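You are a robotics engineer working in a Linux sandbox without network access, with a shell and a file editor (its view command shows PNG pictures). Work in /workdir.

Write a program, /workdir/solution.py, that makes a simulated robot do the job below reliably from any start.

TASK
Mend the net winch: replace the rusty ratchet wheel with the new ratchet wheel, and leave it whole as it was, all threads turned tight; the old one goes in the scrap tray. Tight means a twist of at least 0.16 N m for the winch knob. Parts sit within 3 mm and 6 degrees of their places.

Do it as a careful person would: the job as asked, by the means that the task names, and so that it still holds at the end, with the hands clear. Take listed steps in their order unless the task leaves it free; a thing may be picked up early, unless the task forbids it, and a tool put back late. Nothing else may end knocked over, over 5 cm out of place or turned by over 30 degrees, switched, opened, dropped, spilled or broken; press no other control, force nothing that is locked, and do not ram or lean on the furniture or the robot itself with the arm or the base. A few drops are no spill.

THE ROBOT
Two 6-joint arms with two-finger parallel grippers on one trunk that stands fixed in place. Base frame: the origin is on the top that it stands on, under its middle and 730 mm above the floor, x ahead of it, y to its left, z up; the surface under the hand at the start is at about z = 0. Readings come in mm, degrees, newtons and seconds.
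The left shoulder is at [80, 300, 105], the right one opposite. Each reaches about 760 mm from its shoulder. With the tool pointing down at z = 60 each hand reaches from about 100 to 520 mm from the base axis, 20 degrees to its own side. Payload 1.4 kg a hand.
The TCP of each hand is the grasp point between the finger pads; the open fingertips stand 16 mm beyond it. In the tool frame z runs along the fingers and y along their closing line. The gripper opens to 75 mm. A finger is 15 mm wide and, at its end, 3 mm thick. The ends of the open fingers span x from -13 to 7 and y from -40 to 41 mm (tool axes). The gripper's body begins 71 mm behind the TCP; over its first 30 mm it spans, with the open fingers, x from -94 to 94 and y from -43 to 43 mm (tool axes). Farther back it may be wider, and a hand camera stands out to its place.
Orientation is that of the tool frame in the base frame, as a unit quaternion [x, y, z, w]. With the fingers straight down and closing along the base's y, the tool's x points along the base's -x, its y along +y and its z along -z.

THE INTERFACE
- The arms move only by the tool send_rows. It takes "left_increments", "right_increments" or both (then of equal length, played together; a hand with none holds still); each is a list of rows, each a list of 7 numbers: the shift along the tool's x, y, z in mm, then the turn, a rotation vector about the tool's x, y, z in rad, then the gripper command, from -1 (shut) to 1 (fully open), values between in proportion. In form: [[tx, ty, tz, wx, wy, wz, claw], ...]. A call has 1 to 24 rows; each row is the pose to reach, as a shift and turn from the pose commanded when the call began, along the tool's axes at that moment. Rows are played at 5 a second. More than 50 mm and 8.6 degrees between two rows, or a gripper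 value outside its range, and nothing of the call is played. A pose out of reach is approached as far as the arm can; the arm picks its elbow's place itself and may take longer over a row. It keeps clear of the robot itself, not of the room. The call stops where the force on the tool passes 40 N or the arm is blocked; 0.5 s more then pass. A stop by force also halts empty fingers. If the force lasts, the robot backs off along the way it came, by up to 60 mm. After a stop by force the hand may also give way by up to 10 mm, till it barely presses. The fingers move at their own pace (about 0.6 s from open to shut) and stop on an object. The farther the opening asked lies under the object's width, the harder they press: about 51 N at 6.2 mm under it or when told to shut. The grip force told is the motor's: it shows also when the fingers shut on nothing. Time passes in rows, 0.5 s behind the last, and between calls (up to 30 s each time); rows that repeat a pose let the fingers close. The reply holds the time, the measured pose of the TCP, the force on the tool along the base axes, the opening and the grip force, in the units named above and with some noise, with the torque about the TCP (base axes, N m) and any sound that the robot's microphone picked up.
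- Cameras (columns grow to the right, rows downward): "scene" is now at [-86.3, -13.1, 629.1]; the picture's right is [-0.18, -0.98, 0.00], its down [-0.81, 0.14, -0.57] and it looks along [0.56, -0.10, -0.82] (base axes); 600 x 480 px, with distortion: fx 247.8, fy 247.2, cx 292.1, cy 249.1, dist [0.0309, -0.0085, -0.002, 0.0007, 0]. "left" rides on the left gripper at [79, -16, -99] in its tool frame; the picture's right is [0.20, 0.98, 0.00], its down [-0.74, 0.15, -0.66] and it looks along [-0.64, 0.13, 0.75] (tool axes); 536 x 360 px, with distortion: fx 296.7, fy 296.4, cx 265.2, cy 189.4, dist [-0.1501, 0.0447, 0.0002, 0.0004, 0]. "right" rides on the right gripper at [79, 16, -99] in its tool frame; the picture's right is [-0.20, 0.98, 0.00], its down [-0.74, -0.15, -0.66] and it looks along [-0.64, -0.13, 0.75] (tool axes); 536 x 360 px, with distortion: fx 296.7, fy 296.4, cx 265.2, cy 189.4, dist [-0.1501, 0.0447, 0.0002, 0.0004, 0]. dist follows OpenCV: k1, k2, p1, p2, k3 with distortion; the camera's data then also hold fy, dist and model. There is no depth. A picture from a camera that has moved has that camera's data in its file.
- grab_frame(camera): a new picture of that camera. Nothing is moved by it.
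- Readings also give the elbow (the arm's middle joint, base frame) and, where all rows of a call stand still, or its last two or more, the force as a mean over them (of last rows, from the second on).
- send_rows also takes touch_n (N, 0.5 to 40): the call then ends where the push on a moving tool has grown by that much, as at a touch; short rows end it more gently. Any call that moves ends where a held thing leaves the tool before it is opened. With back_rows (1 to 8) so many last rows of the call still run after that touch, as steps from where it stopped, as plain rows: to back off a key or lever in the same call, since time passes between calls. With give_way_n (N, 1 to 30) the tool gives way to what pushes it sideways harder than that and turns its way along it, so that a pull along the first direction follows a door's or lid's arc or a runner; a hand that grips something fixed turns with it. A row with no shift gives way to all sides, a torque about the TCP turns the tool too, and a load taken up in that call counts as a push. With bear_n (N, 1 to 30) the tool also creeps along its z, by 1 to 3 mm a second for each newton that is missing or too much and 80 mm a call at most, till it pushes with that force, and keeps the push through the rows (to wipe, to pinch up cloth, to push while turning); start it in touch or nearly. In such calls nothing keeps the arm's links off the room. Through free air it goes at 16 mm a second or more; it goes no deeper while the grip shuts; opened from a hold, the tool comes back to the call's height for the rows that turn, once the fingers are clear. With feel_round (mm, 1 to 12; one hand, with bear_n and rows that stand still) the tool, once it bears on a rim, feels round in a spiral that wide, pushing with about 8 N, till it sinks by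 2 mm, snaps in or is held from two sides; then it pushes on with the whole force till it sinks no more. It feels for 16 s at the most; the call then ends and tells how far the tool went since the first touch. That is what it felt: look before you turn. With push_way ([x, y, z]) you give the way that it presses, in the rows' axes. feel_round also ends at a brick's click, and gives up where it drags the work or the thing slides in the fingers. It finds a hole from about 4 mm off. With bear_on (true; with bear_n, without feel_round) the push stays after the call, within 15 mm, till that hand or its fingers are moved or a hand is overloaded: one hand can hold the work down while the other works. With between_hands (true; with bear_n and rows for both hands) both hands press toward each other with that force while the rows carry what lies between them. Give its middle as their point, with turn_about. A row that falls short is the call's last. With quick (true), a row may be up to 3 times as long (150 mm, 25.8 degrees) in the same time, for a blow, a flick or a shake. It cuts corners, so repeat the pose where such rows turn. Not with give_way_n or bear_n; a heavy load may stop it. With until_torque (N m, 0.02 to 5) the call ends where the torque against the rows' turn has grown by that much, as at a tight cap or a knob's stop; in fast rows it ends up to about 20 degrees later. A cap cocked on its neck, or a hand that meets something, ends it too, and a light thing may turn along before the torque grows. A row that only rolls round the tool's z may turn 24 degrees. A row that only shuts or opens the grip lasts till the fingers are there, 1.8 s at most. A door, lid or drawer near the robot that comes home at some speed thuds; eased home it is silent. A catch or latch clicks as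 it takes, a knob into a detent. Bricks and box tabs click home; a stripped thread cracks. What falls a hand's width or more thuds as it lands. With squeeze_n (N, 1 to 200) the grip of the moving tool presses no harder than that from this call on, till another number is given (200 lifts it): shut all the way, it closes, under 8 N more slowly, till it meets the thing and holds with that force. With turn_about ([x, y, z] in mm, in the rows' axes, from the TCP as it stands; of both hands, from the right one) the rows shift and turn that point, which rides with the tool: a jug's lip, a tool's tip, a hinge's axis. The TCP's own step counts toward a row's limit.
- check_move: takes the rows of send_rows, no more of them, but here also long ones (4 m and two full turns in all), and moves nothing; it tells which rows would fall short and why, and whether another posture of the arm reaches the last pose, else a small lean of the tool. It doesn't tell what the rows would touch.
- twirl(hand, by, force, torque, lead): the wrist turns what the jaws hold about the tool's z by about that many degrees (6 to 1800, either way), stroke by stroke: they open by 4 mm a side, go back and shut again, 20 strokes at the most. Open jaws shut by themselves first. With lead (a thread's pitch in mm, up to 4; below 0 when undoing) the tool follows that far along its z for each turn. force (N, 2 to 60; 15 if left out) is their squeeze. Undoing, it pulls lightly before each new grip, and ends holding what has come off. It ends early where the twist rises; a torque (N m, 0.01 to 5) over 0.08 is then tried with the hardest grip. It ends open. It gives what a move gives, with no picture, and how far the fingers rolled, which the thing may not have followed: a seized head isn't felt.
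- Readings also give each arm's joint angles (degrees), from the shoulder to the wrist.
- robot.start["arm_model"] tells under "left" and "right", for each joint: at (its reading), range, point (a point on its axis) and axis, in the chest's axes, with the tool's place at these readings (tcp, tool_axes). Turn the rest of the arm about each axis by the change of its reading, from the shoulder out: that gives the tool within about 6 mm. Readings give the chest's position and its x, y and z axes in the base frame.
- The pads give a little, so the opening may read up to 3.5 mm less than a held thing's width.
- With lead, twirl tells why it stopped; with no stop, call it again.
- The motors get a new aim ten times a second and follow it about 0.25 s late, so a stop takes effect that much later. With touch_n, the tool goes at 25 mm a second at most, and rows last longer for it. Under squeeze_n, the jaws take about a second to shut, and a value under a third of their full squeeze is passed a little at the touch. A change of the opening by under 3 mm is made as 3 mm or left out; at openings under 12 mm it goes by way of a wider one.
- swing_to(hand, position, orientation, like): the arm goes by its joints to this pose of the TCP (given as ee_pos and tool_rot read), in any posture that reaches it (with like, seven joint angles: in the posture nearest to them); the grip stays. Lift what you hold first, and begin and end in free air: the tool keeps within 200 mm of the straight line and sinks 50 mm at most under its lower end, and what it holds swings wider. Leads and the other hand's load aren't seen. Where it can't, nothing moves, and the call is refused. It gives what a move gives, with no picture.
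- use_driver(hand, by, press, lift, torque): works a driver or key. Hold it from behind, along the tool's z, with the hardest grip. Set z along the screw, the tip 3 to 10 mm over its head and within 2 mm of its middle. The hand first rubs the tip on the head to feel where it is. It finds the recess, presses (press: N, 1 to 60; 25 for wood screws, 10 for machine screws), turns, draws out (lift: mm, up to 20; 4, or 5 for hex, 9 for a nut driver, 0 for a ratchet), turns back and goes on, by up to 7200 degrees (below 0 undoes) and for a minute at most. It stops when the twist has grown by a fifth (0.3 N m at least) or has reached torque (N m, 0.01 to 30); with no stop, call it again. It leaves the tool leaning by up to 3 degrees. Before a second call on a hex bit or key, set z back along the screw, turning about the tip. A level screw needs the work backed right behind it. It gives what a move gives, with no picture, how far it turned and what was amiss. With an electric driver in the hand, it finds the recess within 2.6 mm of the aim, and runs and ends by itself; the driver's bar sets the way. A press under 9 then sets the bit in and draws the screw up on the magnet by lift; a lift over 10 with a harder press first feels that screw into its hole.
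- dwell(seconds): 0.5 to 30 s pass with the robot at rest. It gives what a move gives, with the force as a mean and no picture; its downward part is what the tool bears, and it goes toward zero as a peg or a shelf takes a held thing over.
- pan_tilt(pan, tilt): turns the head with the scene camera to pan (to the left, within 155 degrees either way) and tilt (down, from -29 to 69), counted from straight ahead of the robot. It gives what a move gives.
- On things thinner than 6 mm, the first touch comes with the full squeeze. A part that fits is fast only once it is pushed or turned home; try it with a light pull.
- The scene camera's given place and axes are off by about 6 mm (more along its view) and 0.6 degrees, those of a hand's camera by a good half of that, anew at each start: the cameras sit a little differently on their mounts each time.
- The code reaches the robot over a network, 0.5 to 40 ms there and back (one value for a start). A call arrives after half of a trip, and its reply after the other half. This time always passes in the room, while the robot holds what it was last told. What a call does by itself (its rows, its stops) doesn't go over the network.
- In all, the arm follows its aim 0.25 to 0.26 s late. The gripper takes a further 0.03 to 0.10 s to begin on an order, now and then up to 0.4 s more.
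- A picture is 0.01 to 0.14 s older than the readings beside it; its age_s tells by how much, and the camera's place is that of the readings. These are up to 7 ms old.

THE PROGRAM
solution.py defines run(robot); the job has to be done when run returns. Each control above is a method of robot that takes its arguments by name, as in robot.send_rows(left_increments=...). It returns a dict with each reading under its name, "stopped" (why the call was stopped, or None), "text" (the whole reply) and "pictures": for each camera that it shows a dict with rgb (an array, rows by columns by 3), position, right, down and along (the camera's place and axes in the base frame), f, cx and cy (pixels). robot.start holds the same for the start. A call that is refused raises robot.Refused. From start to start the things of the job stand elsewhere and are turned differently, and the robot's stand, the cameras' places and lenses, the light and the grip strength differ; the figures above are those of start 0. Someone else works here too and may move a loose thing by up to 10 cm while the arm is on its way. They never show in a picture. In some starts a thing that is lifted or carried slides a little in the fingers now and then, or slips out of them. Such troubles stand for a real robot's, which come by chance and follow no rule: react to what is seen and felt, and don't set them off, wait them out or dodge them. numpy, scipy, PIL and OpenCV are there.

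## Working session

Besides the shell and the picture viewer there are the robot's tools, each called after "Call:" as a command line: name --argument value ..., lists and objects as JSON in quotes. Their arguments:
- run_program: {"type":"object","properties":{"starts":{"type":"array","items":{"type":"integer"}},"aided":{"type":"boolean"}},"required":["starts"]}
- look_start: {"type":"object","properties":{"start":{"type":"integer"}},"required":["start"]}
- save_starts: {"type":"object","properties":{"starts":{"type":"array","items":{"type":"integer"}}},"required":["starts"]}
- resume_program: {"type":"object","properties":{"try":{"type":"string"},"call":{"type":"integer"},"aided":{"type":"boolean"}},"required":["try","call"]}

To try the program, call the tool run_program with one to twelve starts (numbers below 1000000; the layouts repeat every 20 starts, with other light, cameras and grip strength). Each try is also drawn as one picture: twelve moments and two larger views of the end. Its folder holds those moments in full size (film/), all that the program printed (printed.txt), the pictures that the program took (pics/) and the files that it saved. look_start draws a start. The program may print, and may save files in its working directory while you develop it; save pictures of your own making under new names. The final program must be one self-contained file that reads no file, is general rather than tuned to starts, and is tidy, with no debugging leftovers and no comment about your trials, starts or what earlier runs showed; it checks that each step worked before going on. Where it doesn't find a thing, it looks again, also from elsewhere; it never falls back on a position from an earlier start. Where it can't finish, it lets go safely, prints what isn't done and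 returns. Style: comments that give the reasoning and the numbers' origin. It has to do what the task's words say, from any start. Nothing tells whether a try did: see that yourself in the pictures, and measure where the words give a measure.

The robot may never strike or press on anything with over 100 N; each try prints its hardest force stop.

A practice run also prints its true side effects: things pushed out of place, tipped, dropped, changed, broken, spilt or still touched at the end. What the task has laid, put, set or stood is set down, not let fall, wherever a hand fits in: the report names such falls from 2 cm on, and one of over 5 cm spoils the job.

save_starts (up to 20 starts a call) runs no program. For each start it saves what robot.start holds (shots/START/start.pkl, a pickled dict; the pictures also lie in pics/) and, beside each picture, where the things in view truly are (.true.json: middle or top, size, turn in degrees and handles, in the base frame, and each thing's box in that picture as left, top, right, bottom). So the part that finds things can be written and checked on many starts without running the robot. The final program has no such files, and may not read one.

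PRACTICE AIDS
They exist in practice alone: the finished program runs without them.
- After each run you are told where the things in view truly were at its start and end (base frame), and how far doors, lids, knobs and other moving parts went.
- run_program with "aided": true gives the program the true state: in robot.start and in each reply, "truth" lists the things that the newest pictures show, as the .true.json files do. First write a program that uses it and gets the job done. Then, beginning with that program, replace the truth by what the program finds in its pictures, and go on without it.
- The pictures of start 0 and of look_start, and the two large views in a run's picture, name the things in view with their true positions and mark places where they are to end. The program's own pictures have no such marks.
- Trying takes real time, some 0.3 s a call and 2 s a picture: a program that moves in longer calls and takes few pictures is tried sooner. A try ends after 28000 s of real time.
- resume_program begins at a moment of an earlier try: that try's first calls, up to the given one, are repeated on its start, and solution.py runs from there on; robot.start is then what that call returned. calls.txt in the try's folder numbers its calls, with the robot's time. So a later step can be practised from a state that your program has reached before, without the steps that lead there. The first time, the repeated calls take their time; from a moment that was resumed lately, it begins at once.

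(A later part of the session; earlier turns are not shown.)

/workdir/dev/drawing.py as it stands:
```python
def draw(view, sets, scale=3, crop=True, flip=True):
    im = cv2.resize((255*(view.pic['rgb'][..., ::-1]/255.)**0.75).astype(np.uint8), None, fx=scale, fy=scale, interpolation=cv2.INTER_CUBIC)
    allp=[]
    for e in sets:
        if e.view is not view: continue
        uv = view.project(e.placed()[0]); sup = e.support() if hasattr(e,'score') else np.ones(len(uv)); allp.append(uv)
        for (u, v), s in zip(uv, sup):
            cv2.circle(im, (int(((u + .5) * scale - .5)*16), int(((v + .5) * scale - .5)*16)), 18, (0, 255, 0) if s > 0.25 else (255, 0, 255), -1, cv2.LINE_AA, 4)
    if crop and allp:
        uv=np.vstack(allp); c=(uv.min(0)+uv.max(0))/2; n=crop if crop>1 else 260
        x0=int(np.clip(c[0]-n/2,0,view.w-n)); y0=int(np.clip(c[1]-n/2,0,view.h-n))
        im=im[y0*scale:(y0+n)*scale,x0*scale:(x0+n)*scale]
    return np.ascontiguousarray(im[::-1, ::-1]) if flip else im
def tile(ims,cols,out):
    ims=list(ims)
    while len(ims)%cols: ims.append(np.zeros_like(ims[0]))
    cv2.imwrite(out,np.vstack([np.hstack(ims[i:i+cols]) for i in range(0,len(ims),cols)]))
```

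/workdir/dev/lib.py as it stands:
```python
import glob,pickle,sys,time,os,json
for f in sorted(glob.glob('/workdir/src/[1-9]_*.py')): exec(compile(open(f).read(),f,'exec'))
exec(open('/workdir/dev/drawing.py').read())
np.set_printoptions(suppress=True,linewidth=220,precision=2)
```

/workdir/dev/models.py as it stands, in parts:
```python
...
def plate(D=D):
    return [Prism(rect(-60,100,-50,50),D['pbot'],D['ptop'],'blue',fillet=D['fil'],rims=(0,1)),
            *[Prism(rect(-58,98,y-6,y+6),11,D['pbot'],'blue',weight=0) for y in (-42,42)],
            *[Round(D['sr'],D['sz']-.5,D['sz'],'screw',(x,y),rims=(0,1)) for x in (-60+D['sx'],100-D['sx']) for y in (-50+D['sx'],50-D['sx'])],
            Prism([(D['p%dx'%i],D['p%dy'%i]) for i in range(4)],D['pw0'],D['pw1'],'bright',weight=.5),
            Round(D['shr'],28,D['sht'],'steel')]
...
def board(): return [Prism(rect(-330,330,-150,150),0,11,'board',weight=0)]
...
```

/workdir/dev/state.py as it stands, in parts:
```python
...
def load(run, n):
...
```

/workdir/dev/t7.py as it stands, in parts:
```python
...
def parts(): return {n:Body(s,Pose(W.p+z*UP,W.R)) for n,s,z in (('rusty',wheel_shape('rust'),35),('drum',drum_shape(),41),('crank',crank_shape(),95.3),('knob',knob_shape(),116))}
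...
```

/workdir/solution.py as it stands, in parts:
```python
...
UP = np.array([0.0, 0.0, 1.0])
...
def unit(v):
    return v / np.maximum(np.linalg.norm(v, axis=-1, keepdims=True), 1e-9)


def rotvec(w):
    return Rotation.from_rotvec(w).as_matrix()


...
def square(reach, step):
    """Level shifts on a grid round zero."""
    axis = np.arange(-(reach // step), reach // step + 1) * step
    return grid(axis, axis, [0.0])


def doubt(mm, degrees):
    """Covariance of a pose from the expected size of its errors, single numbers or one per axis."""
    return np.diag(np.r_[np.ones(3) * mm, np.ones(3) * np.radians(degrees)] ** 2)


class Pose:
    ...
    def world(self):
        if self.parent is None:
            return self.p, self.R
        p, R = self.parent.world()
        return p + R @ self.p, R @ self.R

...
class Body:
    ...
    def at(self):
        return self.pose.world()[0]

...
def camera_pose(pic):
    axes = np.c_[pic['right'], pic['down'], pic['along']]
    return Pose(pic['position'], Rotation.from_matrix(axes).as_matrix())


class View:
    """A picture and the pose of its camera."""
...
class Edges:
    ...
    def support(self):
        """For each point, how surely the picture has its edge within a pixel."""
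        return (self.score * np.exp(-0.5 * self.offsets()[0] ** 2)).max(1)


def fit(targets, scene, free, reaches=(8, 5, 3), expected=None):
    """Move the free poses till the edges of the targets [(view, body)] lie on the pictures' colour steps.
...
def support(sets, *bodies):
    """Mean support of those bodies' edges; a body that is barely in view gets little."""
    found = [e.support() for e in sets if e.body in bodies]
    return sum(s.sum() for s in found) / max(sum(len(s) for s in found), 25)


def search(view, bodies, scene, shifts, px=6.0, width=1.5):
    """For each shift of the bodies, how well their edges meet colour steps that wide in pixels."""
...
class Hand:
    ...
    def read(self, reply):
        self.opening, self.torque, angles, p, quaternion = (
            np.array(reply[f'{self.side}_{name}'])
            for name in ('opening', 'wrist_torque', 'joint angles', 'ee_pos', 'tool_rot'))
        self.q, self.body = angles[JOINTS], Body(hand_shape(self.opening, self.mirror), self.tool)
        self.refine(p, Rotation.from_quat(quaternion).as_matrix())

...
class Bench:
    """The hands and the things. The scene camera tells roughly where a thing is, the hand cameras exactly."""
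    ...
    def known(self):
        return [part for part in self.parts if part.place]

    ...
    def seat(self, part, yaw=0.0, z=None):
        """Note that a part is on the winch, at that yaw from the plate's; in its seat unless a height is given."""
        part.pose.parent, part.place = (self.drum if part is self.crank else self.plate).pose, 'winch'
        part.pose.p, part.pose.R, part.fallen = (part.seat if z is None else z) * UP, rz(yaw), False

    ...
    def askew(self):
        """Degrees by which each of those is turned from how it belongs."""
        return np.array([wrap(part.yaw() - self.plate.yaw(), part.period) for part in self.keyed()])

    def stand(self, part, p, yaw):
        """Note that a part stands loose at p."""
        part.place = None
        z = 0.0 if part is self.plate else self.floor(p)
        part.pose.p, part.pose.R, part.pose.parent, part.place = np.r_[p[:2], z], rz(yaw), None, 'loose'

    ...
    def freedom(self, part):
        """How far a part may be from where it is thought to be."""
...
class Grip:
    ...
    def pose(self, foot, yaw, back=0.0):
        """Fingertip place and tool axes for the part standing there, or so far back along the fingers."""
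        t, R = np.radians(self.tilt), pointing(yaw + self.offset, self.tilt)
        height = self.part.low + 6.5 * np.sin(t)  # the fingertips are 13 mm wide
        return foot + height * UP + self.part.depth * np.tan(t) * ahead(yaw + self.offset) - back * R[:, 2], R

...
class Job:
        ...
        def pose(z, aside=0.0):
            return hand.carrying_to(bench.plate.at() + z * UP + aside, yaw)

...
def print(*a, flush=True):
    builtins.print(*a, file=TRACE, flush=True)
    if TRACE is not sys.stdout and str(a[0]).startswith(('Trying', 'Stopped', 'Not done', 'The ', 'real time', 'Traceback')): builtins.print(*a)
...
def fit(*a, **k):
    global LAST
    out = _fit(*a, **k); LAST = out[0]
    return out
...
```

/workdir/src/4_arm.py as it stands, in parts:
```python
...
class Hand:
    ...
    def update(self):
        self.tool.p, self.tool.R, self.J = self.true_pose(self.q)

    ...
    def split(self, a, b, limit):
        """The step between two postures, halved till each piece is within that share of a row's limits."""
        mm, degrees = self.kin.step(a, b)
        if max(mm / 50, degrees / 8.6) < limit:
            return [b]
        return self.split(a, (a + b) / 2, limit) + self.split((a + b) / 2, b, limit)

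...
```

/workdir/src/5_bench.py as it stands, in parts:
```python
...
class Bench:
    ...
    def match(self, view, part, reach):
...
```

```bash
cd /workdir && cat > dev/final.sh <<'EOF'
#!/bin/bash
cd /workdir; cat src/[1-9]_*.py > solution.py; python3 -m py_compile solution.py
EOF
chmod +x dev/final.sh; dev/final.sh; wc solution.py; grep -n "open(\|pickle\|truth\|import " solution.py; python -m pyflakes solution.py 2>&1 | head; grep -n -B3 "^# ------" solution.py | head -40
```

```text
  2026  13228 102387 solution.py
9:from contextlib import suppress
10:from itertools import islice, product
12:import cv2
13:import numpy as np
14:from scipy.linalg import block_diag
15:from scipy.spatial import ConvexHull
16:from scipy.spatial.distance import cdist
17:from scipy.spatial.transform import Rotation
python3.13: No module named pyflakes
112-        self.p, self.R, self.parent = (p - origin) @ axes, axes.T @ R, parent
113-
114-
115:# ---------------------------------------------------------------- solids, and fitting them to pictures
--
445-    return total / weight
446-
447-
448:# ---------------------------------------------------------------- the things of the job
--
547-        return self.points @ R.T + p
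548-
549-
550:# ---------------------------------------------------------------- the arms
--
878-    return float(np.clip(opening / 37.5 - 1, -1, 1))
879-
880-
881:# ---------------------------------------------------------------- where things are
--
1219-        self.stand(part, last, yaw + self.plate.yaw())
1220-        part.fallen = True
1221-        return False
1222:# ---------------------------------------------------------------- choosing grips, places and ways
--
1433-        if grip.part is bench.knob:
1434-            cost += 3 * np.maximum(places[:, 1] - shaft[1], 0)  # the left side is kept for the drum
1435-        return [places[k] for k in np.argsort(cost) if gap[k] > 30 and not bench.in_tray(places[k])][:40]
1436:# ---------------------------------------------------------------- the job
```

Call:
run_program --starts '[100,101,102,103,104,105,106,107,108,109,110,111]'

```text
start 100: the program ran to its end; ended at 403 s after 255 calls; force stops 0; side effects: none; picture: runs/027_start100/film.png
truly, at the start (base frame, mm): winch plate middle [287.0, -66.0, 71.0], turned -100.0 degrees; new ratchet wheel middle [230.0, -341.0, 21.0], turned -134.0 degrees; strap drum middle [290.0, -46.0, 77.0], turned -100.0 degrees; winch crank middle [284.0, -81.0, 117.0], turned -100.0 degrees; winch knob middle [290.0, -46.0, 122.0], turned -100.0 degrees; rusty ratchet wheel middle [290.0, -46.0, 45.0], turned -100.0 degrees; winch scrap top [283.0, 124.0, 15.0], turned -89.0 degrees; blue lead middle [383.0, 370.0, 3.0]; yellow lead middle [383.0, 430.0, 3.0]; blue plug middle [213.0, 354.0, 7.0], turned 90.0 degrees; winch repair board middle [337.0, -120.0, 5.0], turned -89.0 degrees; blue plug middle [213.0, 386.0, 7.0], turned 90.0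 degrees; red lead middle [383.0, 490.0, 3.0]; scrap tray middle [283.0, 124.0, 25.0], turned -89.0 degrees; winch leaflet middle [623.0, -134.0, 133.0], turned -89.0 degrees; red plug middle [213.0, 506.0, 7.0], turned 90.0 degrees
truly, at the end (base frame, mm): winch plate middle [287.0, -66.0, 71.0], turned -100.0 degrees; new ratchet wheel middle [291.0, -47.0, 45.0], turned -10.0 degrees; strap drum middle [291.0, -46.0, 77.0], turned -101.0 degrees; winch crank middle [285.0, -81.0, 117.0], turned -101.0 degrees; winch knob middle [290.0, -46.0, 122.0], turned -33.0 degrees; rusty ratchet wheel middle [282.0, 126.0, 25.0], turned -39.0 degrees; winch scrap top [283.0, 124.0, 15.0], turned -89.0 degrees; yellow plug middle [213.0, 414.0, 7.0], turned 90.0 degrees; blue plug middle [213.0, 386.0, 7.0], turned 90.0 degrees; yellow plug middle [213.0, 446.0, 7.0], turned 90.0 degrees; blue plug middle [213.0, 354.0, 7.0], turned 90.0 degrees; red plug middle [213.0, 474.0, 7.0], turned 90.0 degrees; red plug middle [213.0, 506.0, 7.0], turned 90.0 degrees; yellow lead middle [383.0, 430.0, 3.0]; blue lead middle [383.0, 370.0, 3.0]; red lead middle [383.0, 490.0, 3.0]
The winch is mended.

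start 101: the program ran to its end; ended at 414 s after 276 calls; force stops 0; side effects: none; picture: runs/027_start101/film.png
truly, at the start (base frame, mm): winch plate middle [281.0, -135.0, 71.0], turned -104.0 degrees; new ratchet wheel middle [261.0, -350.0, 21.0], turned -108.0 degrees; strap drum middle [285.0, -116.0, 77.0], turned -104.0 degrees; winch crank middle [277.0, -150.0, 117.0], turned -104.0 degrees; winch knob middle [285.0, -116.0, 122.0], turned -104.0 degrees; rusty ratchet wheel middle [285.0, -116.0, 45.0], turned -104.0 degrees; winch scrap top [238.0, 120.0, 15.0], turned -90.0 degrees; blue lead middle [333.0, 370.0, 3.0]; yellow lead middle [333.0, 430.0, 3.0]; winch repair board middle [288.0, -125.0, 5.0], turned -90.0 degrees; red lead middle [333.0, 490.0, 3.0]; winch leaflet middle [567.0, -115.0, 133.0], turned -91.0 degrees; scrap tray middle [238.0, 120.0, 25.0], turned -90.0 degrees; blue plug middle [163.0, 354.0, 7.0], turned 90.0 degrees
truly, at the end (base frame, mm): winch plate middle [281.0, -135.0, 71.0], turned -104.0 degrees; new ratchet wheel middle [285.0, -115.0, 45.0], turned -100.0 degrees; strap drum middle [285.0, -116.0, 77.0], turned -98.0 degrees; winch crank middle [279.0, -150.0, 117.0], turned -100.0 degrees; winch knob middle [285.0, -116.0, 122.0], turned -110.0 degrees; rusty ratchet wheel middle [236.0, 122.0, 25.0], turned -44.0 degrees; winch scrap top [238.0, 120.0, 15.0], turned -90.0 degrees; blue lead middle [333.0, 370.0, 3.0]; yellow lead middle [333.0, 430.0, 3.0]; blue plug middle [163.0, 386.0, 7.0], turned 90.0 degrees; yellow plug middle [163.0, 414.0, 7.0], turned 90.0 degrees; blue plug middle [163.0, 354.0, 7.0], turned 90.0 degrees; red lead middle [333.0, 490.0,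 3.0]; yellow plug middle [163.0, 446.0, 7.0], turned 90.0 degrees; scrap tray middle [238.0, 120.0, 25.0], turned -90.0 degrees; winch repair board middle [288.0, -125.0, 5.0], turned -90.0 degrees
Trying again: the knob has slipped from the right hand
The winch is mended.

start 102: the program ran to its end; ended at 380 s after 246 calls; force stops 0; side effects: none; picture: runs/027_start102/film.png
truly, at the start (base frame, mm): winch plate middle [341.0, 36.0, 71.0], turned -83.0 degrees; new ratchet wheel middle [310.0, -226.0, 21.0], turned -132.0 degrees; strap drum middle [339.0, 56.0, 77.0], turned -83.0 degrees; winch crank middle [343.0, 21.0, 117.0], turned -83.0 degrees; winch knob middle [339.0, 56.0, 122.0], turned -83.0 degrees; rusty ratchet wheel middle [339.0, 56.0, 45.0], turned -83.0 degrees; winch scrap top [287.0, 264.0, 15.0], turned -90.0 degrees; scrap tray middle [287.0, 264.0, 25.0], turned -90.0 degrees; blue lead middle [383.0, 520.0, 3.0]; winch leaflet middle [630.0, 124.0, 133.0], turned -88.0 degrees; blue plug middle [213.0, 504.0, 7.0], turned 90.0 degrees; winch repair board middle [337.0, 19.0, 5.0], turned -90.0 degrees; yellow lead middle [383.0, 580.0, 3.0]; blue plug middle [213.0, 536.0, 7.0], turned 90.0 degrees; yellow plug middle [213.0, 564.0, 7.0], turned 90.0 degrees; red lead middle [383.0, 640.0, 3.0]
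truly, at the end (base frame, mm): winch plate middle [342.0, 36.0, 71.0], turned -83.0 degrees; new ratchet wheel middle [340.0, 56.0, 45.0], turned -83.0 degrees; strap drum middle [340.0, 56.0, 77.0], turned -83.0 degrees; winch crank middle [344.0, 21.0, 117.0], turned -83.0 degrees; winch knob middle [339.0, 56.0, 122.0], turned 50.0 degrees; rusty ratchet wheel middle [291.0, 265.0, 25.0], turned -8.0 degrees; winch scrap top [287.0, 264.0, 15.0], turned -90.0 degrees; blue plug middle [213.0, 504.0, 7.0], turned 90.0 degrees; scrap tray middle [287.0, 264.0, 25.0], turned -90.0 degrees; blue lead middle [383.0, 520.0, 3.0]; yellow lead middle [383.0, 580.0, 3.0]; red lead middle [383.0, 640.0, 3.0]; winch repair board middle [338.0, 19.0, 5.0], turned -90.0 degrees; winch leaflet middle [630.0, 124.0, 133.0], turned -88.0 degrees
The winch is mended.

start 103: the program ran to its end; ended at 357 s after 232 calls; force stops 0; side effects: none; picture: runs/027_start103/film.png
truly, at the start (base frame, mm): winch plate middle [326.0, 33.0, 71.0], turned -76.0 degrees; new ratchet wheel middle [240.0, -174.0, 21.0], turned 45.0 degrees; strap drum middle [321.0, 52.0, 77.0], turned -76.0 degrees; winch crank middle [329.0, 18.0, 117.0], turned -76.0 degrees; winch knob middle [321.0, 52.0, 122.0], turned -76.0 degrees; rusty ratchet wheel middle [321.0, 52.0, 45.0], turned -76.0 degrees; winch scrap top [296.0, 218.0, 15.0], turned -92.0 degrees; scrap tray middle [296.0, 218.0, 25.0], turned -92.0 degrees; blue lead middle [383.0, 470.0, 3.0]; yellow lead middle [383.0, 530.0, 3.0]; blue plug middle [213.0, 486.0, 7.0], turned 90.0 degrees; winch repair board middle [335.0, -28.0, 5.0], turned -92.0 degrees; yellow plug middle [213.0, 514.0,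 7.0], turned 90.0 degrees; red lead middle [383.0, 590.0, 3.0]; yellow plug middle [213.0, 546.0, 7.0], turned 90.0 degrees; winch leaflet middle [623.0, -46.0, 133.0], turned -92.0 degrees
truly, at the end (base frame, mm): winch plate middle [325.0, 33.0, 71.0], turned -76.0 degrees; new ratchet wheel middle [321.0, 53.0, 45.0], turned 105.0 degrees; strap drum middle [321.0, 53.0, 77.0], turned -76.0 degrees; winch crank middle [330.0, 19.0, 117.0], turned -76.0 degrees; winch knob middle [321.0, 53.0, 122.0], turned 62.0 degrees; rusty ratchet wheel middle [294.0, 219.0, 25.0], turned -18.0 degrees; winch scrap top [296.0, 219.0, 15.0], turned -92.0 degrees; blue plug middle [213.0, 454.0, 7.0], turned 90.0 degrees; blue plug middle [213.0, 486.0, 7.0], turned 90.0 degrees; yellow plug middle [213.0, 514.0, 7.0], turned 90.0 degrees; blue lead middle [383.0, 470.0, 3.0]; yellow plug middle [213.0, 546.0, 7.0], turned 90.0 degrees; scrap tray middle [296.0, 219.0, 25.0], turned -92.0 degrees; yellow lead middle [383.0, 530.0, 3.0]; red lead middle [383.0, 590.0, 3.0]; winch repair board middle [335.0, -28.0, 5.0], turned -92.0 degrees
The winch is mended.

start 104: the program ran to its end; ended at 385 s after 265 calls; force stops 0; side effects: none; picture: runs/027_start104/film.png
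truly, at the start (base frame, mm): winch plate middle [320.0, 60.0, 71.0], turned -47.0 degrees; new ratchet wheel middle [225.0, -169.0, 21.0], turned -16.0 degrees; strap drum middle [306.0, 75.0, 77.0], turned -47.0 degrees; winch crank middle [330.0, 49.0, 117.0], turned -47.0 degrees; winch knob middle [306.0, 75.0, 122.0], turned -47.0 degrees; rusty ratchet wheel middle [306.0, 75.0, 45.0], turned -47.0 degrees; winch scrap top [280.0, 255.0, 15.0], turned -89.0 degrees; scrap tray middle [280.0, 255.0, 25.0], turned -89.0 degrees; blue lead middle [383.0, 520.0, 3.0]; blue plug middle [213.0, 504.0, 7.0], turned 90.0 degrees; yellow lead middle [383.0, 580.0, 3.0]; winch repair board middle [334.0, 11.0, 5.0], turned -89.0 degrees; winch leaflet middle [610.0, 54.0, 133.0], turned -89.0 degrees; blue plug middle [213.0, 536.0, 7.0], turned 90.0 degrees; yellow plug middle [213.0, 564.0, 7.0], turned 90.0 degrees; red lead middle [383.0, 640.0, 3.0]
truly, at the end (base frame, mm): winch plate middle [320.0, 60.0, 71.0], turned -47.0 degrees; new ratchet wheel middle [307.0, 75.0, 45.0], turned -47.0 degrees; strap drum middle [307.0, 74.0, 77.0], turned -47.0 degrees; winch crank middle [331.0, 49.0, 117.0], turned -47.0 degrees; winch knob middle [307.0, 75.0, 122.0], turned 38.0 degrees; rusty ratchet wheel middle [285.0, 257.0, 25.0], turned -10.0 degrees; winch scrap top [281.0, 255.0, 15.0], turned -89.0 degrees; blue plug middle [213.0, 504.0, 7.0], turned 90.0 degrees; scrap tray middle [281.0, 255.0, 25.0], turned -89.0 degrees; blue plug middle [213.0, 536.0, 7.0], turned 90.0 degrees; blue lead middle [383.0, 520.0, 3.0]; yellow lead middle [383.0, 580.0, 3.0]; red lead middle [383.0, 640.0, 3.0]; winch repair board middle [334.0, 11.0, 5.0], turned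 -89.0 degrees
The winch is mended.

start 105: the program ran to its end; ended at 379 s after 247 calls; force stops 0; side effects: none; picture: runs/027_start105/film.png
truly, at the start (base frame, mm): winch plate middle [299.0, -9.0, 71.0], turned -37.0 degrees; new ratchet wheel middle [292.0, -187.0, 21.0], turned 18.0 degrees; strap drum middle [283.0, 3.0, 77.0], turned -37.0 degrees; winch crank middle [311.0, -18.0, 117.0], turned -37.0 degrees; winch knob middle [283.0, 3.0, 122.0], turned -37.0 degrees; rusty ratchet wheel middle [283.0, 3.0, 45.0], turned -37.0 degrees; winch scrap top [279.0, 204.0, 15.0], turned -89.0 degrees; scrap tray middle [279.0, 204.0, 25.0], turned -89.0 degrees; blue lead middle [383.0, 520.0, 3.0]; winch repair board middle [335.0, -39.0, 5.0], turned -89.0 degrees; blue plug middle [213.0, 504.0, 7.0], turned 90.0 degrees; yellow lead middle [383.0, 580.0, 3.0]; blue plug middle [213.0, 536.0, 7.0], turned 90.0 degrees; yellow plug middle [213.0, 564.0, 7.0], turned 90.0 degrees; winch leaflet middle [622.0, 11.0, 133.0], turned -87.0 degrees; red lead middle [383.0, 640.0, 3.0]
truly, at the end (base frame, mm): winch plate middle [299.0, -9.0, 71.0], turned -37.0 degrees; new ratchet wheel middle [283.0, 3.0, 45.0], turned 53.0 degrees; strap drum middle [284.0, 3.0, 77.0], turned -37.0 degrees; winch crank middle [312.0, -18.0, 117.0], turned -36.0 degrees; winch knob middle [283.0, 3.0, 122.0], turned 94.0 degrees; rusty ratchet wheel middle [280.0, 204.0, 25.0], turned -23.0 degrees; winch scrap top [279.0, 204.0, 15.0], turned -89.0 degrees; blue plug middle [213.0, 504.0, 7.0], turned 90.0 degrees; blue lead middle [383.0, 520.0, 3.0]; scrap tray middle [279.0, 204.0, 25.0], turned -89.0 degrees; yellow lead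 middle [383.0, 580.0, 3.0]; red lead middle [383.0, 640.0, 3.0]; winch repair board middle [335.0, -39.0, 5.0], turned -89.0 degrees
The winch is mended.

start 106: the program ran to its end; ended at 383 s after 240 calls; force stops 0; side effects: none; picture: runs/027_start106/film.png
truly, at the start (base frame, mm): winch plate middle [366.0, -12.0, 71.0], turned -51.0 degrees; new ratchet wheel middle [240.0, -183.0, 21.0], turned -108.0 degrees; strap drum middle [353.0, 4.0, 77.0], turned -51.0 degrees; winch crank middle [375.0, -23.0, 117.0], turned -51.0 degrees; winch knob middle [353.0, 4.0, 122.0], turned -51.0 degrees; rusty ratchet wheel middle [353.0, 4.0, 45.0], turned -51.0 degrees; winch scrap top [286.0, 226.0, 15.0], turned -90.0 degrees; scrap tray middle [286.0, 226.0, 25.0], turned -90.0 degrees; blue lead middle [383.0, 520.0, 3.0]; blue plug middle [213.0, 504.0, 7.0], turned 90.0 degrees; winch repair board middle [338.0, -19.0, 5.0], turned -90.0 degrees; yellow lead middle [383.0, 580.0, 3.0]; blue plug middle [213.0, 536.0, 7.0], turned 90.0 degrees; yellow plug middle [213.0, 564.0, 7.0], turned 90.0 degrees; winch leaflet middle [624.0, -10.0, 133.0], turned -88.0 degrees; red lead middle [383.0, 640.0, 3.0]
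truly, at the end (base frame, mm): winch plate middle [365.0, -12.0, 71.0], turned -51.0 degrees; new ratchet wheel middle [353.0, 4.0, 45.0], turned -140.0 degrees; strap drum middle [353.0, 4.0, 77.0], turned -51.0 degrees; winch crank middle [376.0, -23.0, 117.0], turned -51.0 degrees; winch knob middle [353.0, 4.0, 122.0], turned -22.0 degrees; rusty ratchet wheel middle [293.0, 226.0, 25.0], turned -18.0 degrees; winch scrap top [286.0, 226.0, 15.0], turned -90.0 degrees; blue plug middle [213.0, 504.0, 7.0], turned 90.0 degrees; blue plug middle [213.0, 536.0, 7.0], turned 90.0 degrees; scrap tray middle [286.0, 226.0, 25.0], turned -90.0 degrees; blue lead middle [383.0, 520.0, 3.0]; yellow lead middle [383.0, 580.0, 3.0]; red lead middle [383.0, 640.0, 3.0]; winch repair board middle [338.0, -19.0, 5.0], turned -90.0 degrees
The winch is mended.

start 107: the program ran to its end; ended at 393 s after 262 calls; force stops 0; side effects: none; picture: runs/027_start107/film.png
truly, at the start (base frame, mm): winch plate middle [280.0, 29.0, 71.0], turned -83.0 degrees; new ratchet wheel middle [262.0, -177.0, 21.0], turned 100.0 degrees; strap drum middle [278.0, 49.0, 77.0], turned -83.0 degrees; winch crank middle [282.0, 14.0, 117.0], turned -83.0 degrees; winch knob middle [278.0, 49.0, 122.0], turned -83.0 degrees; rusty ratchet wheel middle [278.0, 49.0, 45.0], turned -83.0 degrees; winch scrap top [280.0, 244.0, 15.0], turned -94.0 degrees; scrap tray middle [280.0, 244.0, 25.0], turned -94.0 degrees; blue lead middle [383.0, 520.0, 3.0]; blue plug middle [213.0, 504.0, 7.0], turned 90.0 degrees; yellow lead middle [383.0, 580.0, 3.0]; blue plug middle [213.0, 536.0, 7.0], turned 90.0 degrees; winch repair board middle [314.0, -3.0, 5.0], turned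 -94.0 degrees; yellow plug middle [213.0, 564.0, 7.0], turned 90.0 degrees; winch leaflet middle [611.0, -25.0, 133.0], turned -94.0 degrees; red lead middle [383.0, 640.0, 3.0]
truly, at the end (base frame, mm): winch plate middle [280.0, 29.0, 71.0], turned -83.0 degrees; new ratchet wheel middle [278.0, 49.0, 45.0], turned -173.0 degrees; strap drum middle [278.0, 48.0, 77.0], turned -83.0 degrees; winch crank middle [282.0, 13.0, 117.0], turned -83.0 degrees; winch knob middle [278.0, 49.0, 122.0], turned 153.0 degrees; rusty ratchet wheel middle [287.0, 244.0, 25.0], turned -12.0 degrees; winch scrap top [280.0, 244.0, 15.0], turned -94.0 degrees; blue plug middle [213.0, 504.0, 7.0], turned 90.0 degrees; scrap tray middle [280.0, 244.0, 25.0], turned -94.0 degrees; blue plug middle [213.0, 536.0, 7.0], turned 90.0 degrees; blue lead middle [383.0, 520.0, 3.0]; yellow lead middle [383.0, 580.0, 3.0]; red lead middle [383.0, 640.0, 3.0]; winch repair board middle [314.0, -3.0, 5.0], turned -94.0 degrees
The winch is mended.

start 108: the program ran to its end; ended at 392 s after 246 calls; force stops 0; side effects: none; picture: runs/027_start108/film.png
truly, at the start (base frame, mm): winch plate middle [363.0, -26.0, 71.0], turned -133.0 degrees; new ratchet wheel middle [228.0, -185.0, 21.0], turned 13.0 degrees; strap drum middle [377.0, -11.0, 77.0], turned -133.0 degrees; winch crank middle [353.0, -37.0, 117.0], turned -133.0 degrees; winch knob middle [377.0, -11.0, 122.0], turned -133.0 degrees; rusty ratchet wheel middle [377.0, -11.0, 45.0], turned -133.0 degrees; winch scrap top [288.0, 170.0, 15.0], turned -90.0 degrees; blue lead middle [383.0, 420.0, 3.0]; scrap tray middle [288.0, 170.0, 25.0], turned -90.0 degrees; yellow lead middle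 [383.0, 480.0, 3.0]; winch leaflet middle [621.0, -185.0, 133.0], turned -90.0 degrees; winch repair board middle [338.0, -75.0, 5.0], turned -90.0 degrees; red lead middle [383.0, 540.0, 3.0]; yellow plug middle [213.0, 496.0, 7.0], turned 90.0 degrees; red plug middle [213.0, 524.0, 7.0], turned 90.0 degrees; red plug middle [213.0, 556.0, 7.0], turned 90.0 degrees
truly, at the end (base frame, mm): winch plate middle [364.0, -25.0, 71.0], turned -133.0 degrees; new ratchet wheel middle [377.0, -11.0, 45.0], turned 48.0 degrees; strap drum middle [377.0, -11.0, 77.0], turned -132.0 degrees; winch crank middle [353.0, -36.0, 117.0], turned -133.0 degrees; winch knob middle [377.0, -11.0, 122.0], turned -77.0 degrees; rusty ratchet wheel middle [290.0, 171.0, 25.0], turned -118.0 degrees; winch scrap top [288.0, 170.0, 15.0], turned -90.0 degrees; blue plug middle [213.0, 404.0, 7.0], turned 90.0 degrees; blue plug middle [213.0, 436.0, 7.0], turned 90.0 degrees; yellow plug middle [213.0, 464.0, 7.0], turned 90.0 degrees; yellow plug middle [213.0, 496.0, 7.0], turned 90.0 degrees; blue lead middle [383.0, 420.0, 3.0]; red plug middle [213.0, 524.0, 7.0], turned 90.0 degrees; yellow lead middle [383.0, 480.0, 3.0]; red lead middle [383.0, 540.0, 3.0]; scrap tray middle [288.0, 170.0, 25.0], turned -90.0 degrees
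The winch is mended.

start 109: the program ran to its end; ended at 282 s after 210 calls; force stops 0; side effects: none; picture: runs/027_start109/film.png
truly, at the start (base frame, mm): winch plate middle [250.0, -89.0, 71.0], turned -89.0 degrees; new ratchet wheel middle [203.0, -342.0, 21.0], turned -127.0 degrees; strap drum middle [250.0, -69.0, 77.0], turned -89.0 degrees; winch crank middle [250.0, -104.0, 117.0], turned -89.0 degrees; winch knob middle [250.0, -69.0, 122.0], turned -89.0 degrees; rusty ratchet wheel middle [250.0, -69.0, 45.0], turned -89.0 degrees; winch scrap top [288.0, 120.0, 15.0], turned -90.0 degrees; blue lead middle [383.0, 370.0, 3.0]; yellow lead middle [383.0, 430.0, 3.0]; winch repair board middle [338.0, -125.0, 5.0], turned -90.0 degrees; blue plug middle [213.0, 354.0, 7.0], turned 90.0 degrees; blue plug middle [213.0, 386.0, 7.0], turned 90.0 degrees; red lead middle [383.0, 490.0, 3.0]; scrap tray middle [288.0, 120.0, 25.0], turned -90.0 degrees; winch leaflet middle [623.0, -145.0, 133.0], turned -93.0 degrees
truly, at the end (base frame, mm): winch plate middle [250.0, -88.0, 71.0], turned -89.0 degrees; new ratchet wheel middle [250.0, -68.0, 45.0], turned -89.0 degrees; strap drum middle [250.0, -68.0, 77.0], turned -90.0 degrees; winch crank middle [251.0, -103.0, 117.0], turned -90.0 degrees; winch knob middle [337.0, -139.0, 18.0], turned -167.0 degrees; rusty ratchet wheel middle [286.0, 122.0, 25.0], turned -37.0 degrees; winch scrap top [288.0, 120.0, 15.0], turned -90.0 degrees; blue plug middle [213.0, 386.0, 7.0], turned 90.0 degrees; yellow plug middle [213.0, 414.0, 7.0], turned 90.0 degrees; blue plug middle [213.0, 354.0, 7.0], turned 90.0 degrees; yellow plug middle [213.0, 446.0, 7.0], turned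 90.0 degrees; red plug middle [213.0, 474.0, 7.0], turned 90.0 degrees; blue lead middle [383.0, 370.0, 3.0]; yellow lead middle [383.0, 430.0, 3.0]; red plug middle [213.0, 506.0, 7.0], turned 90.0 degrees; red lead middle [383.0, 490.0, 3.0]
Trying again: no hand can take the knob where it is
Trying again: no hand can take the knob where it is
Trying again: no hand can take the knob where it is
Trying again: no hand can take the knob where it is
Trying again: no hand can take the knob where it is
Trying again: no hand can take the knob where it is
Trying again: no hand can take the knob where it is
Stopped: no hand can take the knob where it is
Not done: screw the knob on tight

start 110: the program ran to its end; ended at 392 s after 263 calls; force stops 0; side effects: none; picture: runs/027_start110/film.png
truly, at the start (base frame, mm): winch plate middle [283.0, 3.0, 71.0], turned -103.0 degrees; new ratchet wheel middle [232.0, -213.0, 21.0], turned 22.0 degrees; strap drum middle [288.0, 22.0, 77.0], turned -103.0 degrees; winch crank middle [280.0, -12.0, 117.0], turned -103.0 degrees; winch knob middle [288.0, 22.0, 122.0], turned -103.0 degrees; rusty ratchet wheel middle [288.0, 22.0, 45.0], turned -103.0 degrees; winch scrap top [278.0, 222.0, 15.0], turned -89.0 degrees; scrap tray middle [278.0, 222.0, 25.0], turned -89.0 degrees; blue lead middle [383.0, 470.0, 3.0]; yellow lead middle [383.0, 530.0, 3.0]; blue plug middle [213.0, 486.0, 7.0], turned 90.0 degrees; yellow plug middle [213.0, 514.0, 7.0], turned 90.0 degrees; winch repair board middle [331.0, -22.0, 5.0], turned -89.0 degrees; red lead middle [383.0, 590.0, 3.0]; yellow plug middle [213.0, 546.0, 7.0], turned 90.0 degrees; red plug middle [213.0, 574.0, 7.0], turned 90.0 degrees
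truly, at the end (base frame, mm): winch plate middle [283.0, 3.0, 71.0], turned -104.0 degrees; new ratchet wheel middle [288.0, 23.0, 45.0], turned -13.0 degrees; strap drum middle [288.0, 22.0, 77.0], turned -104.0 degrees; winch crank middle [280.0, -12.0, 117.0], turned -104.0 degrees; winch knob middle [288.0, 23.0, 122.0], turned 158.0 degrees; rusty ratchet wheel middle [287.0, 221.0, 25.0], turned -109.0 degrees; winch scrap top [279.0, 222.0, 15.0], turned -89.0 degrees; blue plug middle [213.0, 454.0, 7.0], turned 90.0 degrees; blue plug middle [213.0, 486.0, 7.0], turned 90.0 degrees; yellow plug middle [213.0, 514.0, 7.0], turned 90.0 degrees; blue lead middle [383.0, 470.0, 3.0]; yellow lead middle [383.0, 530.0, 3.0]; scrap tray middle [279.0, 222.0, 25.0], turned -89.0 degrees; red lead middle [383.0, 590.0, 3.0]; winch repair board middle [331.0, -22.0, 5.0], turned -89.0 degrees
The winch is mended.

start 111: the program ran to its end; ended at 367 s after 242 calls; force stops 0; side effects: none; picture: runs/027_start111/film.png
truly, at the start (base frame, mm): winch plate middle [324.0, -11.0, 71.0], turned -98.0 degrees; new ratchet wheel middle [312.0, -258.0, 21.0], turned 79.0 degrees; strap drum middle [327.0, 9.0, 77.0], turned -98.0 degrees; winch crank middle [322.0, -26.0, 117.0], turned -98.0 degrees; winch knob middle [327.0, 9.0, 122.0], turned -98.0 degrees; rusty ratchet wheel middle [327.0, 9.0, 45.0], turned -98.0 degrees; winch scrap top [302.0, 226.0, 15.0], turned -94.0 degrees; scrap tray middle [302.0, 226.0, 25.0], turned -94.0 degrees; blue lead middle [383.0, 520.0, 3.0]; blue plug middle [213.0, 504.0, 7.0], turned 90.0 degrees; winch repair board middle [334.0, -22.0, 5.0], turned -94.0 degrees; yellow lead middle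 [383.0, 580.0, 3.0]; blue plug middle [213.0, 536.0, 7.0], turned 90.0 degrees; yellow plug middle [213.0, 564.0, 7.0], turned 90.0 degrees; winch leaflet middle [627.0, 23.0, 133.0], turned -89.0 degrees; red lead middle [383.0, 640.0, 3.0]
truly, at the end (base frame, mm): winch plate middle [324.0, -10.0, 71.0], turned -98.0 degrees; new ratchet wheel middle [326.0, 10.0, 45.0], turned 171.0 degrees; strap drum middle [327.0, 10.0, 77.0], turned -100.0 degrees; winch crank middle [320.0, -24.0, 117.0], turned -100.0 degrees; winch knob middle [327.0, 10.0, 122.0], turned 156.0 degrees; rusty ratchet wheel middle [306.0, 224.0, 25.0], turned -110.0 degrees; winch scrap top [302.0, 226.0, 15.0], turned -94.0 degrees; blue plug middle [213.0, 504.0, 7.0], turned 90.0 degrees; blue plug middle [213.0, 536.0, 7.0], turned 90.0 degrees; blue lead middle [383.0, 520.0, 3.0]; scrap tray middle [302.0, 226.0, 25.0], turned -94.0 degrees; yellow lead middle [383.0, 580.0, 3.0]; red lead middle [383.0, 640.0, 3.0]; winch repair board middle [334.0, -22.0, 5.0], turned -94.0 degrees
The winch is mended.
```

```bash
cd /workdir && cp solution.py old/solution_027.py; ls runs/027_start101/pics | grep png | tr '\n' ' '; echo; cat runs/027_start101/pics/$(ls runs/027_start101/pics | grep right.json | tail -1); echo; cat > dev/t_turns.py <<'EOF'
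# t_turns.py RUN x y yaw first : turn of wheel and crank against the plate in each hand picture of a clean run
exec(open('/workdir/dev/lib.py').read())
run, x, y, yaw, first = sys.argv[1], *map(float, sys.argv[2:6])
H = Hand; Hand = lambda *a: None
for f in sorted(glob.glob(f'/workdir/runs/{run}/pics/*t.png')):
    n = int(os.path.basename(f)[:3])
    if n < first: continue
    B = Bench(None); B.board.pose.p = np.array([288., -125, 0]); B.stand(B.plate, np.array([x, y, 0]), yaw)
    for p in (B.new, B.drum, B.crank): B.seat(p)
    pic = json.load(open(f[:-3] + 'json')); pic['rgb'] = cv2.imread(f)[..., ::-1]
    view = View(pic, camera_pose(pic)); parts = B.known(); scene = [B.table, B.board, *parts]
    eye, axes = view.pose.world(); to = B.plate.at() + 60 * UP - eye; shifts = square(45, 1.5) @ axes.T
    shift = shifts[search(view, parts, scene, shifts).argmax()]
    view.pose.R = rotvec(np.cross(unit(to + shift), unit(to))) @ view.pose.R
    free = {view.pose: doubt(10, 4), **{p.pose: B.freedom(p) for p in parts[1:]}}
    for _ in range(2): sets, _ = fit([(view, p) for p in parts], scene, free, (12, 8, 5, 3))
    print(os.path.basename(f), B.askew().round(1), [round(float(support(sets, p)), 2) for p in parts], np.round(eye))
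EOF
python dev/t_turns.py 027_start101 285 -116 -104 150
```

```text
000_left.png 000_right.png 000_scene.png 001_scene.png 007_right.png 010_right.png 012_right.png 028_right.png 041_right.png 054_right.png 062_right.png 071_right.png 075_right.png 077_right.png 088_right.png 093_left.png 097_left.png 099_left.png 107_left.png 114_left.png 117_left.png 119_left.png 125_left.png 128_left.png 134_left.png 139_right.png 143_right.png 145_right.png 154_right.png 155_left.png 157_right.png 158_left.png 169_right.png 174_right.png 175_right.png 181_left.png 183_left.png 194_left.png 195_right.png 198_left.png 199_right.png 211_left.png 217_left.png 218_left.png 223_right.png 225_right.png 234_right.png 235_left.png 238_right.png 239_left.png 249_right.png 251_right.png 260_right.png 268_right.png 276_right.png 279_right.png 283_right.png 313_right.png 
{"position": [76.6, -287.0, 224.5], "right": [-0.4675, 0.8812, 0.0704], "down": [0.4343, 0.1595, 0.8865], "along": [0.7699, 0.445, -0.4573], "f": 296.7, "cx": 265.2, "cy": 189.4, "fy": 296.4, "dist": [-0.1501, 0.0447, 0.0002, 0.0004, 0], "model": "radial", "age_s": 0.027}
154_right.png [ 0.9 -0.9] [0.06, 0.08, 0.03, 0.14] [ 243. -231.  226.]
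155_left.png [-0.6  6.6] [0.42, 0.07, 0.08, 0.06] [152. 120. 220.]
157_right.png [-1.1 -0.1] [0.12, 0.07, 0.08, 0.11] [ 242. -232.  214.]
158_left.png [0.2 6.5] [0.35, 0.08, 0.08, 0.13] [152. 120. 220.]
169_right.png [ 0.  -0.4] [0.03, 0.09, 0.03, 0.12] [ 239. -230.  136.]
174_right.png [0.9 0.9] [0.14, 0.07, 0.21, 0.16] [ 239. -250.  182.]
175_right.png [-0.2  3.3] [0.18, 0.07, 0.19, 0.15] [ 238. -250.  182.]
181_left.png [-2.3  0. ] [0.46, 0.21, 0.18, 0.11] [242. 135. 171.]
183_left.png [-0.2  0. ] [0.72, 0.31, 0.0, 0.0] [277. 113. 111.]
194_left.png [ 0.  -7.7] [0.29, 0.0, 0.0, 0.13] [258.   3. 219.]
195_right.png [ 0.1 -1.1] [0.68, 0.49, 0.02, 0.09] [ 143. -346.  223.]
198_left.png [-0.2 -4.3] [0.31, 0.05, 0.06, 0.11] [258.   5. 190.]
199_right.png [ 0.2 -2. ] [0.62, 0.48, 0.02, 0.12] [ 143. -346.  222.]
211_left.png [ 2.7 -1.3] [0.37, 0.36, 0.1, 0.16] [256.   6. 132.]
217_left.png [3.2 3.2] [0.59, 0.48, 0.69, 0.46] [245.  46. 155.]
218_left.png [3.3 3.2] [0.58, 0.48, 0.69, 0.46] [245.  46. 155.]
223_right.png [0. 0.] [0.84, 0.0, 0.0, 0.0] [ 300. -231.  156.]
225_right.png [0. 0.] [0.86, 0.0, 0.0, 0.0] [ 301. -232.  134.]
234_right.png [3.1 3.3] [0.58, 0.49, 0.71, 0.49] [ 204. -169.  250.]
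235_left.png [2.9 2.9] [0.45, 0.42, 0.72, 0.42] [137. 153. 221.]
238_right.png [3.3 2.8] [0.51, 0.42, 0.7, 0.47] [ 205. -169.  233.]
239_left.png [3.4 3.3] [0.42, 0.41, 0.72, 0.44] [137. 153. 221.]
249_right.png [3.1 3.2] [0.5, 0.46, 0.73, 0.48] [ 198. -176.  266.]
251_right.png [3. 3.] [0.51, 0.46, 0.73, 0.48] [ 201. -173.  247.]
260_right.png [3.3 3.1] [0.55, 0.48, 0.67, 0.41] [239. -33. 218.]
268_right.png [3.3 3.1] [0.55, 0.49, 0.67, 0.39] [240. -33. 218.]
276_right.png [3.3 3.1] [0.57, 0.47, 0.67, 0.38] [240. -33. 216.]
279_right.png [3.3 3.1] [0.6, 0.49, 0.67, 0.38] [240. -33. 215.]
283_right.png [3.4 3. ] [0.59, 0.5, 0.67, 0.38] [240. -33. 216.]
313_right.png [3.4 3.2] [0.62, 0.45, 0.71, 0.45] [  77. -287.  224.]
```

View /workdir/runs/027_start109/film.png

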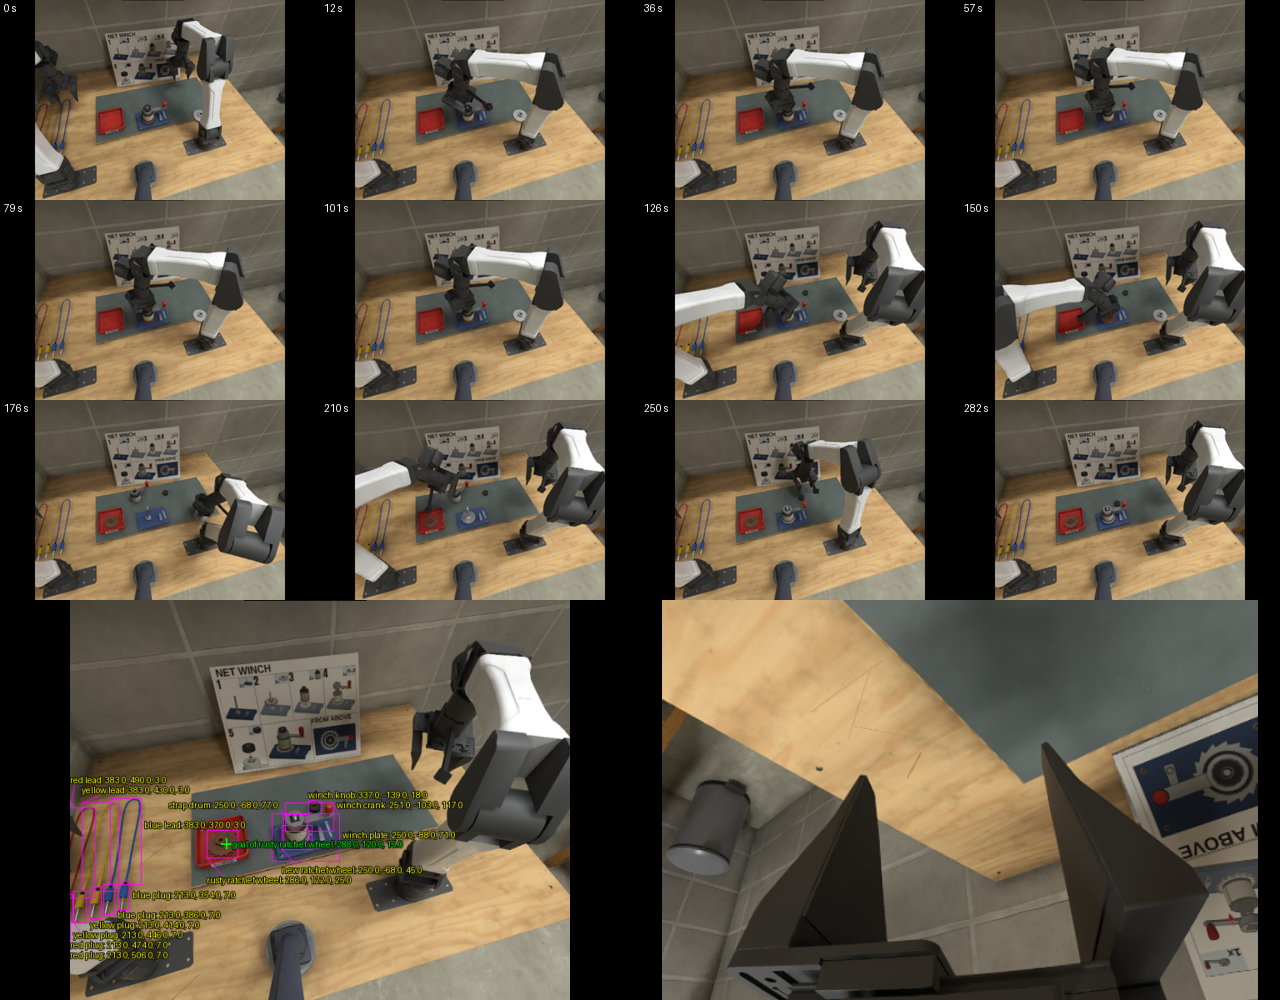

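```bash
cd /workdir && cat dev/moves.py; python dev/moves.py 2>&1 | tail -40 | cut -c1-200
```

```text
import sys, pickle, numpy as np
for run in sys.argv[1:]:
    log = pickle.load(open(f'/workdir/runs/{run}/log.pkl', 'rb')); last = {}
    for n, name, kw, r in log:
        for t in r.get('truth') or []:
            if 'centre' not in t: continue
            c = np.array(t['centre'], float); k = t['name']
            if k in last and 'plug' not in k and 'lead' not in k:
                n0, c0, y0 = last[k]
                tips = [np.array(r[s + '_ee_pos']) for s in ('left', 'right') if s + '_ee_pos' in r]
                if np.linalg.norm((c - c0)[:2]) > 12 and abs(c[2] - c0[2]) < 2 and (not tips or min(np.linalg.norm(c - p) for p in tips) > 70):
                    print(run, k, 'calls', n0, n, 'clock', r.get('clock'), c0, y0, '->', c, t['yaw'], 'tips', tips)
            last[k] = n, c, t.get('yaw')
    T = {t['name']: t for t in log[0][3]['truth']}
    print(run, 'board', T['winch repair board']['centre'], {k: T[k]['centre'] for k in T if 'lead' in k})
```

```bash
cd /workdir && cat > dev/askew.py <<'EOF'
# true turns (wheel, drum, crank against the plate) at each square_up and after each of its tries
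import sys, glob, pickle, os, re, numpy as np
w = lambda a, p=360: (a + p / 2) % p - p / 2
for d in sorted(glob.glob('/workdir/runs/0*_start*')):
    if not os.path.exists(d + '/log.pkl') or int(os.path.basename(d)[:3]) < int(sys.argv[1]) or not os.path.exists(d + '/trace.txt'): continue
    log = pickle.load(open(d + '/log.pkl', 'rb')); L = open(d + '/trace.txt').read().split('\n'); out = []
    def at(n, drum):
        T = {}
        for e in log:
            if e[0] <= n: T.update({t['name']: t for t in e[3].get('truth') or []})
        y = T['winch plate']['yaw']
        return '/'.join('%d' % round(w(T[k]['yaw'] - y, p)) for k, p in (('new ratchet wheel', 90), ('strap drum', 90), ('winch crank', 360))[:3 if drum else 1])
    for i, l in enumerate(L):
        m = re.match(r'\[ *(\d+) +\d+s\]( +)square_up (\w+)', l)
        if not m: continue
        drum = m[3] == 'drum'; s = [at(int(m[1]), drum)]; takes = []
        for k in L[i + 1:]:
            mm = re.match(r'\[ *(\d+) +\d+s\]( +)(\S+)', k)
            if not mm: continue
            if len(mm[2]) <= len(m[2]): break
            if mm[3] == 'take': takes.append(int(mm[1]))
            last = int(mm[1])
        if takes: s += [at(n, drum) for n in takes[1:] + [last]]
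        out.append('>'.join(s))
    if out: print(os.path.basename(d), '  '.join(out), ' end', at(9999, True))
EOF
python dev/askew.py 18
```

```text
022_start1 0  0/-1/-1  end 1/0/0
022_start10 0  0/-1/0  end 0/-1/0
022_start14 1  1/0/0  end 0/-1/0
022_start31 0  0/1/0  end 0/1/0
022_start35 1  1/0/0  end 1/0/0
022_start42 1  1/0/0  end -1/-3/-3
022_start43 0  0/-1/0  end 0/-1/0
022_start44 0  0/-1/-1  end -1/-1/-1
022_start45 1  1/1/0  end 1/1/0
022_start46 0  0/0/0  end 0/0/0
022_start48 1  0/0/1  end 0/0/1
022_start53 0  0/0/0  end 0/0/0
024_start67 0  0/0/0  end 0/0/0
024_start69 0  1/1/0  end 1/1/0
024_start72 0  0/0/0  end 0/0/0
024_start74 1  1/0/1  end 1/0/1
024_start75 1  0/-2/1  end 0/-2/1
024_start76 0  0/-3/0  end 0/-3/0
024_start78 1  1/1/1  end 1/1/1
024_start79 1  0/1/1  end 0/1/1
024_start80 0  0/-1/-1  end 0/-1/-1
024_start91 1  1/1/1  end 1/1/1
```

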